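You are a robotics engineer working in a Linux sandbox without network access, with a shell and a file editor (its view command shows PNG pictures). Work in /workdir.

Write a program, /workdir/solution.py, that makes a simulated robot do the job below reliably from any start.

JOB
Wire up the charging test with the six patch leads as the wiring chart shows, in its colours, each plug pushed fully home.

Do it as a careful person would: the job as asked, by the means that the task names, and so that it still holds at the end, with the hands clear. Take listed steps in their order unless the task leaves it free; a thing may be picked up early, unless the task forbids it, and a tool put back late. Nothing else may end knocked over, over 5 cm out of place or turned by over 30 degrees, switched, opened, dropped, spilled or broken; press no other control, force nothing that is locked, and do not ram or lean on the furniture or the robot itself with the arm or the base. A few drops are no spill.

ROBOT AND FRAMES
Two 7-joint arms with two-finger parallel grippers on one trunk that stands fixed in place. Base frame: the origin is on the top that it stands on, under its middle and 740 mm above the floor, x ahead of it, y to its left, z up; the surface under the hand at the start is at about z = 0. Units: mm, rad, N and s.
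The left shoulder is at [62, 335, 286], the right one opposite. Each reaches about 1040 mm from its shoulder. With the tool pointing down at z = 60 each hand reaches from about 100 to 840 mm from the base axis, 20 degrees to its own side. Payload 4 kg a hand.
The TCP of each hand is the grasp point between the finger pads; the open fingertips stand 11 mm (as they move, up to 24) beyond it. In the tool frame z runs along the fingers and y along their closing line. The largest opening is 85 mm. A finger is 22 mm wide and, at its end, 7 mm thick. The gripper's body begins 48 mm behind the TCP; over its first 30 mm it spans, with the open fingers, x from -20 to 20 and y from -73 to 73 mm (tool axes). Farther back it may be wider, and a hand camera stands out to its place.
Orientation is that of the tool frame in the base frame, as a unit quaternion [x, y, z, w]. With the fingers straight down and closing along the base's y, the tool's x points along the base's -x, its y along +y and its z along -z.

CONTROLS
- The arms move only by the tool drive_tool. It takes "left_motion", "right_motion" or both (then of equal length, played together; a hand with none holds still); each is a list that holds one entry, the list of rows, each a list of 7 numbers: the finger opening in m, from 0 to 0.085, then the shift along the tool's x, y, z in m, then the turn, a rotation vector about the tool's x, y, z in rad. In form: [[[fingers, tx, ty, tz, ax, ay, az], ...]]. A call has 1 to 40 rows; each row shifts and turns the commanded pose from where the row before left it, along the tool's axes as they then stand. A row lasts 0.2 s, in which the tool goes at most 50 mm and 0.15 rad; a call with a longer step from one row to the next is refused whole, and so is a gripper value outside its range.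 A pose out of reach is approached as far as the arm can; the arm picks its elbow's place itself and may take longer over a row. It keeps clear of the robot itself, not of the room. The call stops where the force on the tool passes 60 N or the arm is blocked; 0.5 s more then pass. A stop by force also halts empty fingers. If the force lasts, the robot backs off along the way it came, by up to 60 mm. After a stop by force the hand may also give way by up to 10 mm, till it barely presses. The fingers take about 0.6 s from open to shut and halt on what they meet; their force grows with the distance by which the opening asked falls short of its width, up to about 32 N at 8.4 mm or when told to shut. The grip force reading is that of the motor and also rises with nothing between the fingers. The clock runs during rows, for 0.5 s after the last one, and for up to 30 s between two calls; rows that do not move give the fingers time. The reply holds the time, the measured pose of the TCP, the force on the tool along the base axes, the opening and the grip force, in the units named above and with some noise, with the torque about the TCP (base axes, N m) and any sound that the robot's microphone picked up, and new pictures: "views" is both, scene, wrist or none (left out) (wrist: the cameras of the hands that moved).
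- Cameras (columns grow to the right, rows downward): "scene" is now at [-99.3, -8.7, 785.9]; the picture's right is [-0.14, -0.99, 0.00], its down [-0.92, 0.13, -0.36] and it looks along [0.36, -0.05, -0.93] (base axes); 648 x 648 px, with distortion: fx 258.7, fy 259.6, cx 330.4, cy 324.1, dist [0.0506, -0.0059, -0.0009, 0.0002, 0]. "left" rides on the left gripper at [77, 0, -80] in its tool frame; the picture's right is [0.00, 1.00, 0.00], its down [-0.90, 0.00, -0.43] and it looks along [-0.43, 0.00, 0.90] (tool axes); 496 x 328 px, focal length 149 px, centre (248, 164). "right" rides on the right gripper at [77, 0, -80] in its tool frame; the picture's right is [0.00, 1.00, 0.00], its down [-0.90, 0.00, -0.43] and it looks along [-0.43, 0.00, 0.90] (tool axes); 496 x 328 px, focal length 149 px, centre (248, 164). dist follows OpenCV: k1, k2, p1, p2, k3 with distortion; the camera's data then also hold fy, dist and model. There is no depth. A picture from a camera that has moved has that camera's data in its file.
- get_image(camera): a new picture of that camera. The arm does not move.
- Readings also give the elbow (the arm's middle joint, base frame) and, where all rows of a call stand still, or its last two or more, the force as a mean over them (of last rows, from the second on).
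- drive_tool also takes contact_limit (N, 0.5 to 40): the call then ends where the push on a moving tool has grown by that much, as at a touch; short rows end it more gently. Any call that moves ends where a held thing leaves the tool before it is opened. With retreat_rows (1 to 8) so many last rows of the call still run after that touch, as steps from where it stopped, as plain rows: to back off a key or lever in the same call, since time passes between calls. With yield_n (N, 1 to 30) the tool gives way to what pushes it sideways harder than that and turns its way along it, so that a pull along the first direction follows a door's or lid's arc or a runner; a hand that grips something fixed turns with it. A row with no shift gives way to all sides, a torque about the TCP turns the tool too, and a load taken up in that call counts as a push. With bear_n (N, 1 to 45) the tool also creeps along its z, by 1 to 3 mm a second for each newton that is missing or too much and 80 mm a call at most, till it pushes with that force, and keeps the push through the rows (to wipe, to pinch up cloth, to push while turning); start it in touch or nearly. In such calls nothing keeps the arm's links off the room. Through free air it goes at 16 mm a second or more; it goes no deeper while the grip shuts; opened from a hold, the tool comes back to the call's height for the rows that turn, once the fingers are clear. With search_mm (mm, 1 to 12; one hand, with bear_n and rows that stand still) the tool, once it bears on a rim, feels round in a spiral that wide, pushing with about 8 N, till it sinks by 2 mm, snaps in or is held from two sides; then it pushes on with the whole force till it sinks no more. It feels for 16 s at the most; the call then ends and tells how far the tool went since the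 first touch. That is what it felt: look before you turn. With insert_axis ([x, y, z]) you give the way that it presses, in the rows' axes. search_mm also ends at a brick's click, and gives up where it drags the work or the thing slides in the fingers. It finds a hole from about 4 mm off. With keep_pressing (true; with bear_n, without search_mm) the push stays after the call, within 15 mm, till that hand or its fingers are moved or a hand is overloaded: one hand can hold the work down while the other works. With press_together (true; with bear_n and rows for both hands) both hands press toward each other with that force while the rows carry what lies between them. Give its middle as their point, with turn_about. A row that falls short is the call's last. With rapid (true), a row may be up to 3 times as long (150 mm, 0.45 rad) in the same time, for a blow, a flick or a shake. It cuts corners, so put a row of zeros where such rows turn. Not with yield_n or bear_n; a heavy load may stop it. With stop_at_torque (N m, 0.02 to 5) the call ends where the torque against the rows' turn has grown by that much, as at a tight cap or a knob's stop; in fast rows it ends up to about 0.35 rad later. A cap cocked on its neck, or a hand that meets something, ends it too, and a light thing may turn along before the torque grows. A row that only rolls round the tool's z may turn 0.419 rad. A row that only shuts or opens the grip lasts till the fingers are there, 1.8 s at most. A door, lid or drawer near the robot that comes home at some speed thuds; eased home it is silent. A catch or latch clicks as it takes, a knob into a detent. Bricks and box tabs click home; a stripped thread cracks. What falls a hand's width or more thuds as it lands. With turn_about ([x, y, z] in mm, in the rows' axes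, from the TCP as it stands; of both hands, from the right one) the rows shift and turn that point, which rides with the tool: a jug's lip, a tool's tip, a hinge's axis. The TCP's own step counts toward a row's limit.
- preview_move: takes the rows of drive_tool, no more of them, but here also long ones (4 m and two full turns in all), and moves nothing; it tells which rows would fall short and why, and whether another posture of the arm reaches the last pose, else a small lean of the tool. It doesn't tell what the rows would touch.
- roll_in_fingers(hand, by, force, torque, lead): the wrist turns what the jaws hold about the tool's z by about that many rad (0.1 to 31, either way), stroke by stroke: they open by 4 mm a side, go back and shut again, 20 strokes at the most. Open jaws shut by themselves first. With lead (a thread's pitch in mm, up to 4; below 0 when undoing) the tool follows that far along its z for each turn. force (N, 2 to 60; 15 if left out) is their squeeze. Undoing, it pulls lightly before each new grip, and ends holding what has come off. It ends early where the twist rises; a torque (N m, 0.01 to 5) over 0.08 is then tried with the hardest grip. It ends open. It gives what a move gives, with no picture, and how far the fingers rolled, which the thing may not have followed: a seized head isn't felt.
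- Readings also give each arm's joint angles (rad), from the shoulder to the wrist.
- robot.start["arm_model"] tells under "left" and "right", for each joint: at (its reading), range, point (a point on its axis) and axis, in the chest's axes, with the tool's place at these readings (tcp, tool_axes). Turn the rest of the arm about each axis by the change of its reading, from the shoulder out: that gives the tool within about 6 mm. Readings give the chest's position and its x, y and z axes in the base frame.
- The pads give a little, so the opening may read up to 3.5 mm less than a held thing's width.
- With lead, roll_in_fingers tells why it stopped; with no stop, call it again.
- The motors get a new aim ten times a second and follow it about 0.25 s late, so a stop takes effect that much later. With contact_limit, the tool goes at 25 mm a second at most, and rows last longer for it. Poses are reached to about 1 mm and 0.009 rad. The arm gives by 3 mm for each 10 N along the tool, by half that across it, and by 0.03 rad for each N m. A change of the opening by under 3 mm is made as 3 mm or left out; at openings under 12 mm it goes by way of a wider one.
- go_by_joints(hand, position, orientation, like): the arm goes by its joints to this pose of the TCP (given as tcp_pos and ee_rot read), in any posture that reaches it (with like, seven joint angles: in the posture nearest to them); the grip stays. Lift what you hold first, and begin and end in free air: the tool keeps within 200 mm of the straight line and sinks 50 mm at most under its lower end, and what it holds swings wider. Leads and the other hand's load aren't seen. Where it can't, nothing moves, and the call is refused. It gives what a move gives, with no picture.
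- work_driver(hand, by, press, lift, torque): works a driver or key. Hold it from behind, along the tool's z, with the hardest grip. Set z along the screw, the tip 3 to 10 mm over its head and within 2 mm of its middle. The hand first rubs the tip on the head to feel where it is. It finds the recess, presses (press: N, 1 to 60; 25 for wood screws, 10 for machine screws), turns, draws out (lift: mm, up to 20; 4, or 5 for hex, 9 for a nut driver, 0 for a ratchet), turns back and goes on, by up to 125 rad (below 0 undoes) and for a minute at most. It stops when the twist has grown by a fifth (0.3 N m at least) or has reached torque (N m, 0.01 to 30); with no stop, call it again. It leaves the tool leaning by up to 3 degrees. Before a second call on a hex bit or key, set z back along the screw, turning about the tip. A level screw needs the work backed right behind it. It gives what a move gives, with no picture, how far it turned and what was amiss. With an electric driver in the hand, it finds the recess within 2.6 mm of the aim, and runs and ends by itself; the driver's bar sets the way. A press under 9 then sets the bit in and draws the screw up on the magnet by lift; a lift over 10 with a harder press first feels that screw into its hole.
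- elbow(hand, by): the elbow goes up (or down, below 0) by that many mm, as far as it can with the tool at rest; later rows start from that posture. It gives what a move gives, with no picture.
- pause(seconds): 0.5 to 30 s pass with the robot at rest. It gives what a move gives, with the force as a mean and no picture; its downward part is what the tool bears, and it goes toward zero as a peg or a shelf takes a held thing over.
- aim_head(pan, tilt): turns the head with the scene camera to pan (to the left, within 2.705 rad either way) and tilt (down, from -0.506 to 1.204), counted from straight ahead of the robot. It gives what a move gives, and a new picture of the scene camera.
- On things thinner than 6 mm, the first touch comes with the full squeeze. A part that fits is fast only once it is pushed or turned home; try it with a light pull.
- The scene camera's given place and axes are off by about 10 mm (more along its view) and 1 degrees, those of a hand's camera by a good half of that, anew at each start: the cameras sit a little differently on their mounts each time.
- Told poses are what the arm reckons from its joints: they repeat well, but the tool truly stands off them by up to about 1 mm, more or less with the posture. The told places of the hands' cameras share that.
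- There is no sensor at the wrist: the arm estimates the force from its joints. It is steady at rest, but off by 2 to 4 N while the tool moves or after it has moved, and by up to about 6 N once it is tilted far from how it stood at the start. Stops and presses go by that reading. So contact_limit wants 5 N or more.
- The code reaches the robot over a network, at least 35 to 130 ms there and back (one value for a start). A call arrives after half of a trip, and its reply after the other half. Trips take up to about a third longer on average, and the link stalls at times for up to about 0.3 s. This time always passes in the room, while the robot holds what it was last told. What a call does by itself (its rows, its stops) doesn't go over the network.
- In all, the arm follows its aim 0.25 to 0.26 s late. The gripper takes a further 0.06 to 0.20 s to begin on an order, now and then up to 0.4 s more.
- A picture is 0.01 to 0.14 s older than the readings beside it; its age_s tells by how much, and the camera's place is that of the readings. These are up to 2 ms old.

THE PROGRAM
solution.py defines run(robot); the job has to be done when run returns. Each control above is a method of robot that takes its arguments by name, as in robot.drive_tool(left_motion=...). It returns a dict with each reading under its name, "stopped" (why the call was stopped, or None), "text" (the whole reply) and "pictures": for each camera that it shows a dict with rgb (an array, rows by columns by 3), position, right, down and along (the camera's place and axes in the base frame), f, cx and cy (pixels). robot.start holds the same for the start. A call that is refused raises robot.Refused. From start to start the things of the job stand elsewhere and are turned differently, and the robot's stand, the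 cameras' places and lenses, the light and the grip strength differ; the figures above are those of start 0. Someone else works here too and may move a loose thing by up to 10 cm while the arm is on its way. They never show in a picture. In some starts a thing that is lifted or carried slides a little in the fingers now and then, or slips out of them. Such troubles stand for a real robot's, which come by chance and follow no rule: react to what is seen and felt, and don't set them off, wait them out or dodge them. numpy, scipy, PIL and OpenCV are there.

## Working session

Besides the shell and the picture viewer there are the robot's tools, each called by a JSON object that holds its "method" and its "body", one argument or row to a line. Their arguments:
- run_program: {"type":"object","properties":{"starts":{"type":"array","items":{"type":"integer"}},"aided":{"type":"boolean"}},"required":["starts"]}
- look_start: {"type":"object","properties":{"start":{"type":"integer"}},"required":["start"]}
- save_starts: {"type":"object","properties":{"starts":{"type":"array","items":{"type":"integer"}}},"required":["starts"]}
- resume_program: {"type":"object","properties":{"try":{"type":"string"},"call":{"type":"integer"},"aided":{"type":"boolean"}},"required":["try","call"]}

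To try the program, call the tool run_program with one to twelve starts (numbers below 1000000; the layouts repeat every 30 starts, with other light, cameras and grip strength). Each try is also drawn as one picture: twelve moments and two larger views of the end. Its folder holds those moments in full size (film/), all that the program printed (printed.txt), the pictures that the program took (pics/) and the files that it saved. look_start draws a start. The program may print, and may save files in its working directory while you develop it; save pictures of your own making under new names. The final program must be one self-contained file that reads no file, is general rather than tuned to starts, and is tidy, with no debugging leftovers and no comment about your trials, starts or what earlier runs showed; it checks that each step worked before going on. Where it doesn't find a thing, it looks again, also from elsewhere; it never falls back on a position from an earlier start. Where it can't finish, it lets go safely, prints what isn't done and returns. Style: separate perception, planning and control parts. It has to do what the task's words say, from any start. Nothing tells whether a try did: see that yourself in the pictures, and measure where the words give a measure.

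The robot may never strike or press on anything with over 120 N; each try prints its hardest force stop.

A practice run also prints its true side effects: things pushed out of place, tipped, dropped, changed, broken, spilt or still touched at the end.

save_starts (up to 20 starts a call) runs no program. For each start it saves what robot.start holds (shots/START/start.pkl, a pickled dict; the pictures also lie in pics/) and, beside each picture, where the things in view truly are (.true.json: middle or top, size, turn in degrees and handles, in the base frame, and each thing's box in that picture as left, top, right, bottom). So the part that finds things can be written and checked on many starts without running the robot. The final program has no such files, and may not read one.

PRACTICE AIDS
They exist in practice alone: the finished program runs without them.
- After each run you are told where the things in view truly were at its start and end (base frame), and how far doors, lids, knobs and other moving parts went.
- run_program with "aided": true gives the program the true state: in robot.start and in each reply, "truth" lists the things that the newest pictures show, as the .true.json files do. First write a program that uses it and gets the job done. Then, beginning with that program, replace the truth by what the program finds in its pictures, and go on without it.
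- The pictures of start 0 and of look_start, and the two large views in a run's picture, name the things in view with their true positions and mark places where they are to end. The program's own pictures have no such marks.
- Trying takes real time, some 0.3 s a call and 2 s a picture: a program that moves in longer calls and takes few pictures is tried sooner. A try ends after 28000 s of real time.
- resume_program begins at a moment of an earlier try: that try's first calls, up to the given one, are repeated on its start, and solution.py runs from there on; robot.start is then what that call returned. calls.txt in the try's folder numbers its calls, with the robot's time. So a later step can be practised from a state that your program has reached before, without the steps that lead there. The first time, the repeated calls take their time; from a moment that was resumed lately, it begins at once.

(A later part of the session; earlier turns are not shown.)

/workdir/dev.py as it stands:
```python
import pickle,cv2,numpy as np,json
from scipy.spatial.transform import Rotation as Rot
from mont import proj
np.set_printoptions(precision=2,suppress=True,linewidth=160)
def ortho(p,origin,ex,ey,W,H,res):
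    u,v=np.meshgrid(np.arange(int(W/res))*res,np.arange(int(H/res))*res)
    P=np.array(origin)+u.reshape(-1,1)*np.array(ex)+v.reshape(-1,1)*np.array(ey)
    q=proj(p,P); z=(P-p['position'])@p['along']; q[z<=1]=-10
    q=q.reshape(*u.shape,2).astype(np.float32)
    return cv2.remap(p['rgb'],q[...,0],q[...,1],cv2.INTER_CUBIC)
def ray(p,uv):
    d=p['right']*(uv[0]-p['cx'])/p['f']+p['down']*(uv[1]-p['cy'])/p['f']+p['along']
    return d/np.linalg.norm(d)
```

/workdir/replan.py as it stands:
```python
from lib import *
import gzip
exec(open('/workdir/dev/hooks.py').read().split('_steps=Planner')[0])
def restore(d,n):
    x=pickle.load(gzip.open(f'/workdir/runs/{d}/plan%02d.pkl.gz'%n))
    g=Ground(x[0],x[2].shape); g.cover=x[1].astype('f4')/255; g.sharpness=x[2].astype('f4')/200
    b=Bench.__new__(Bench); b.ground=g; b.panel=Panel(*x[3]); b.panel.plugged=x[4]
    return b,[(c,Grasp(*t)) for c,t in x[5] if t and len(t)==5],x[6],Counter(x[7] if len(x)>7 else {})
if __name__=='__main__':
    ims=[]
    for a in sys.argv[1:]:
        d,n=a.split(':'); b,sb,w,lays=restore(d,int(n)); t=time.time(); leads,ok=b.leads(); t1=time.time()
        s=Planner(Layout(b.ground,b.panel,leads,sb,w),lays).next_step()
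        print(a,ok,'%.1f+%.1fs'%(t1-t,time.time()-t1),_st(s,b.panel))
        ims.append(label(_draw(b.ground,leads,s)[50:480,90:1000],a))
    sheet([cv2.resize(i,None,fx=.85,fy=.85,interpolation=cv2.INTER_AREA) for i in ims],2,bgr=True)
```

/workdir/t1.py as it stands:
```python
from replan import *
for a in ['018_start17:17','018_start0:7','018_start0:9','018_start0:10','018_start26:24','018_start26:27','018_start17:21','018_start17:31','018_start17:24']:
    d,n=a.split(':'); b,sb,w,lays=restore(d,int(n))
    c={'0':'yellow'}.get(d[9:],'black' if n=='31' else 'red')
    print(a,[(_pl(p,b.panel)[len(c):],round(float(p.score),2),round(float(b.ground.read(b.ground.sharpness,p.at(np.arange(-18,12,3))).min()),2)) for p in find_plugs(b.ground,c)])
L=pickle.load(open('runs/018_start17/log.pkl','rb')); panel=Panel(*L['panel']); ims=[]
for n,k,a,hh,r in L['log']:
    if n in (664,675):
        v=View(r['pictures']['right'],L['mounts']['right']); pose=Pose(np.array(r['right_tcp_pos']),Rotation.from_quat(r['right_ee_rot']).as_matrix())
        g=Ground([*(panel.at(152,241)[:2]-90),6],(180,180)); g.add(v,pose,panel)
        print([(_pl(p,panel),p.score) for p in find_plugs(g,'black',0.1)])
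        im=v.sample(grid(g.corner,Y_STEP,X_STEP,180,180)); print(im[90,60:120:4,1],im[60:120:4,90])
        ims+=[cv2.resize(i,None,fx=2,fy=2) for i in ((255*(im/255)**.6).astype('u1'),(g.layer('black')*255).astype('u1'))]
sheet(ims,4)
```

View /workdir/view/a.png

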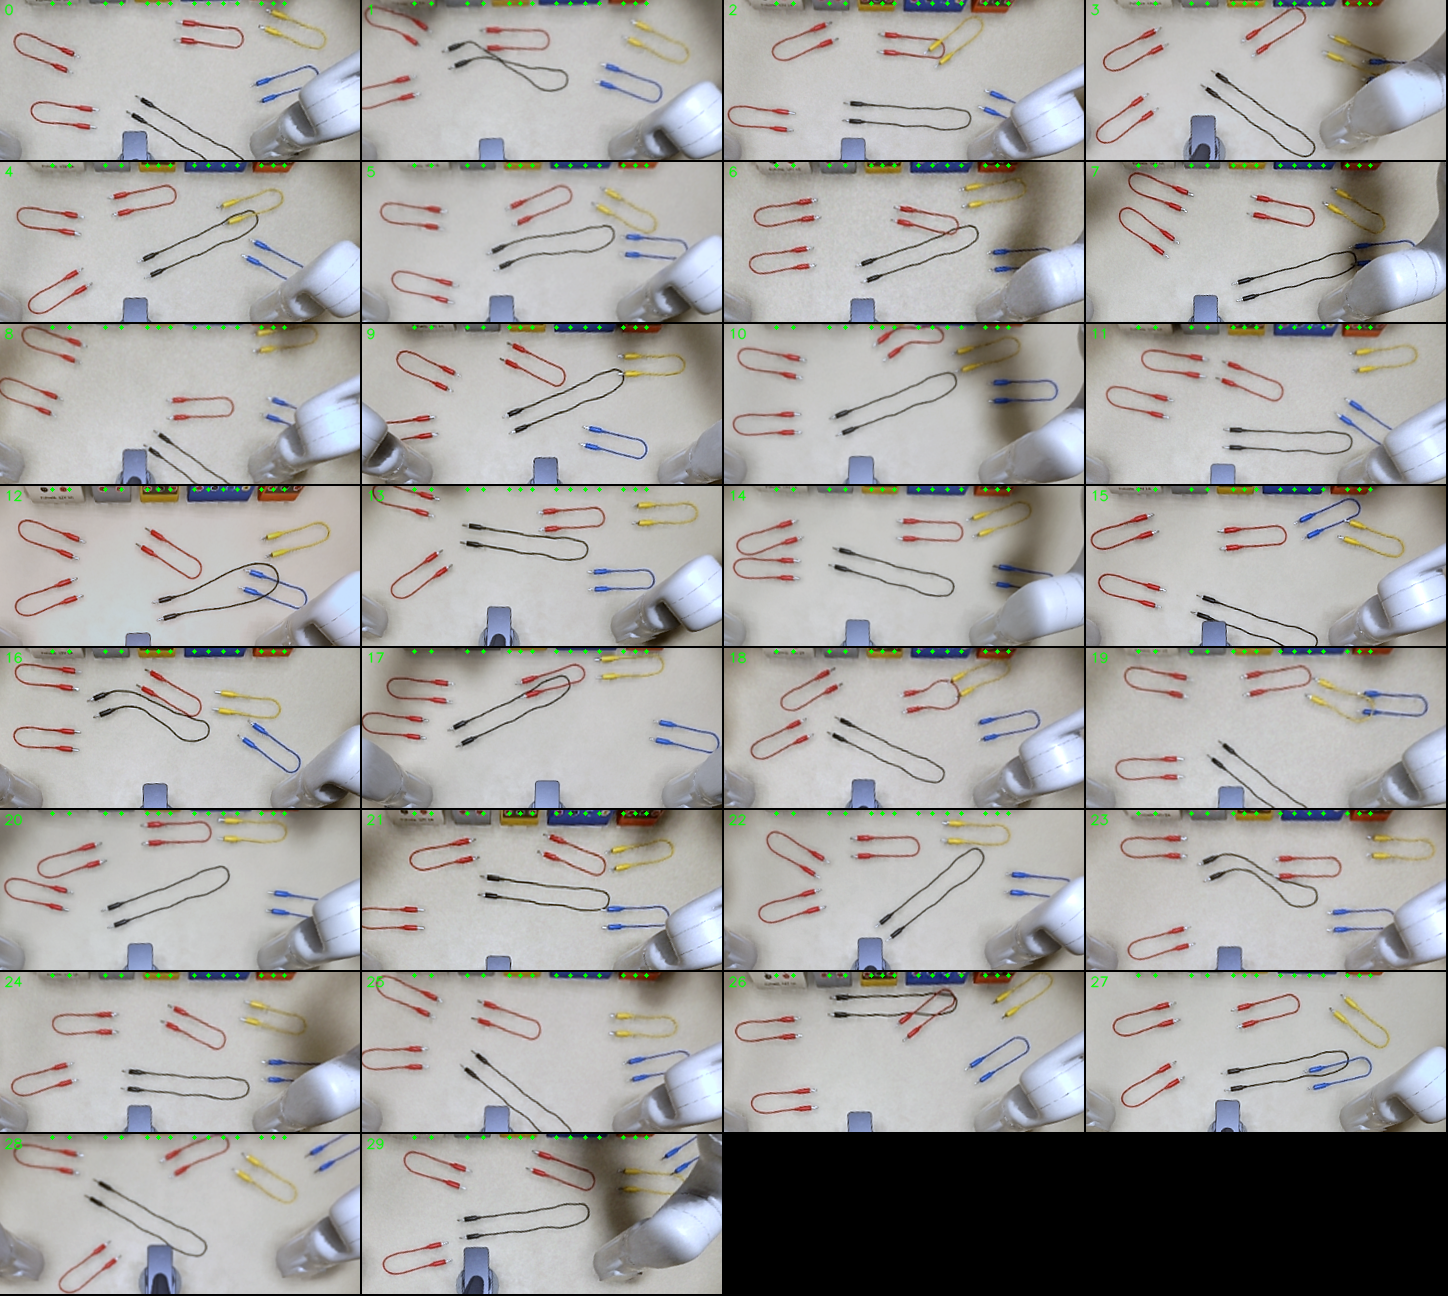

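```bash
cd /workdir && sed -i '1a from replan import _pl' t1.py && python3 t1.py
```

```text
018_start17:17 [('(133,94,6)', 1.07, 0.56), ('(46,140,38)', 1.04, 0.61), ('(-12,171,-100)', 0.97, 0.64), ('(-29,214,78)', 0.75, 0.69), ('(362,32,-10)', 0.51, 0.3), ('(251,23,6)', 0.43, 0.27)]
018_start0:7 [('(468,27,-22)', 0.64, 0.25), ('(509,117,10)', 0.58, 0.6), ('(517,86,-70)', 0.51, 0.53)]
018_start0:9 [('(427,152,88)', 0.83, 0.71), ('(473,25,-26)', 0.55, 0.0)]
018_start0:10 [('(491,134,104)', 0.95, 0.45), ('(491,82,4)', 0.58, 0.36)]
018_start26:24 [('(115,146,84)', 1.06, 0.55), ('(339,92,34)', 1.06, 0.34), ('(309,73,-82)', 0.91, 0.35), ('(247,25,2)', 0.51, 0.27), ('(429,93,-68)', 0.42, 0.44)]
018_start26:27 [('(195,77,2)', 1.03, 0.54), ('(267,29,24)', 0.99, 0.34), ('(197,128,-150)', 0.51, 0.67), ('(362,19,-70)', 0.46, 0.36), ('(393,15,52)', 0.43, 0.28)]
018_start17:21 [('(-11,172,-100)', 1.09, 0.82), ('(-29,214,78)', 0.75, 0.69), ('(311,59,10)', 0.71, 0.53), ('(403,40,-28)', 0.51, 0.48), ('(370,117,-12)', 0.49, 0.52), ('(286,23,32)', 0.49, 0.0), ('(172,28,8)', 0.46, 0.27), ('(344,156,-142)', 0.45, 0.62), ('(251,28,0)', 0.42, 0.31)]
018_start17:31 [('(-11,104,-120)', 0.65, 0.41), ('(430,11,-24)', 0.45, 0.0)]
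018_start17:24 [('(17,159,90)', 1.08, 0.7), ('(262,13,0)', 0.47, 0.0), ('(132,23,8)', 0.44, 0.26)]
[('black(167,242,80)', np.float32(0.59757966))]
[16 12  4  6  5  7  6  7  9 10 31 37 46 56 63] [[173 150 124]
 [165 143 117]
 [155 132 107]
 [139 118  95]
 [119 100  78]
 [ 95  79  62]
 [ 88  76  61]
 [ 11   7   4]
 [ 10   7   4]
 [ 25  17   9]
 [ 34  23   9]
 [ 56  41  23]
 [ 63  46  25]
 [ 66  47  26]
 [ 66  47  25]]
[('black(180,245,-98)', np.float32(0.54101783))]
[14  9 14  5  6  6  6  6  7  7 36 46 52 59 66] [[174 151 125]
 [168 145 120]
 [158 136 112]
 [146 124 101]
 [128 108  88]
 [107  91  73]
 [ 82  69  56]
 [ 10   7   4]
 [  9   7   4]
 [ 43  34  24]
 [ 41  29  15]
 [ 55  39  22]
 [ 63  46  26]
 [ 64  47  25]
 [ 62  45  24]]
```

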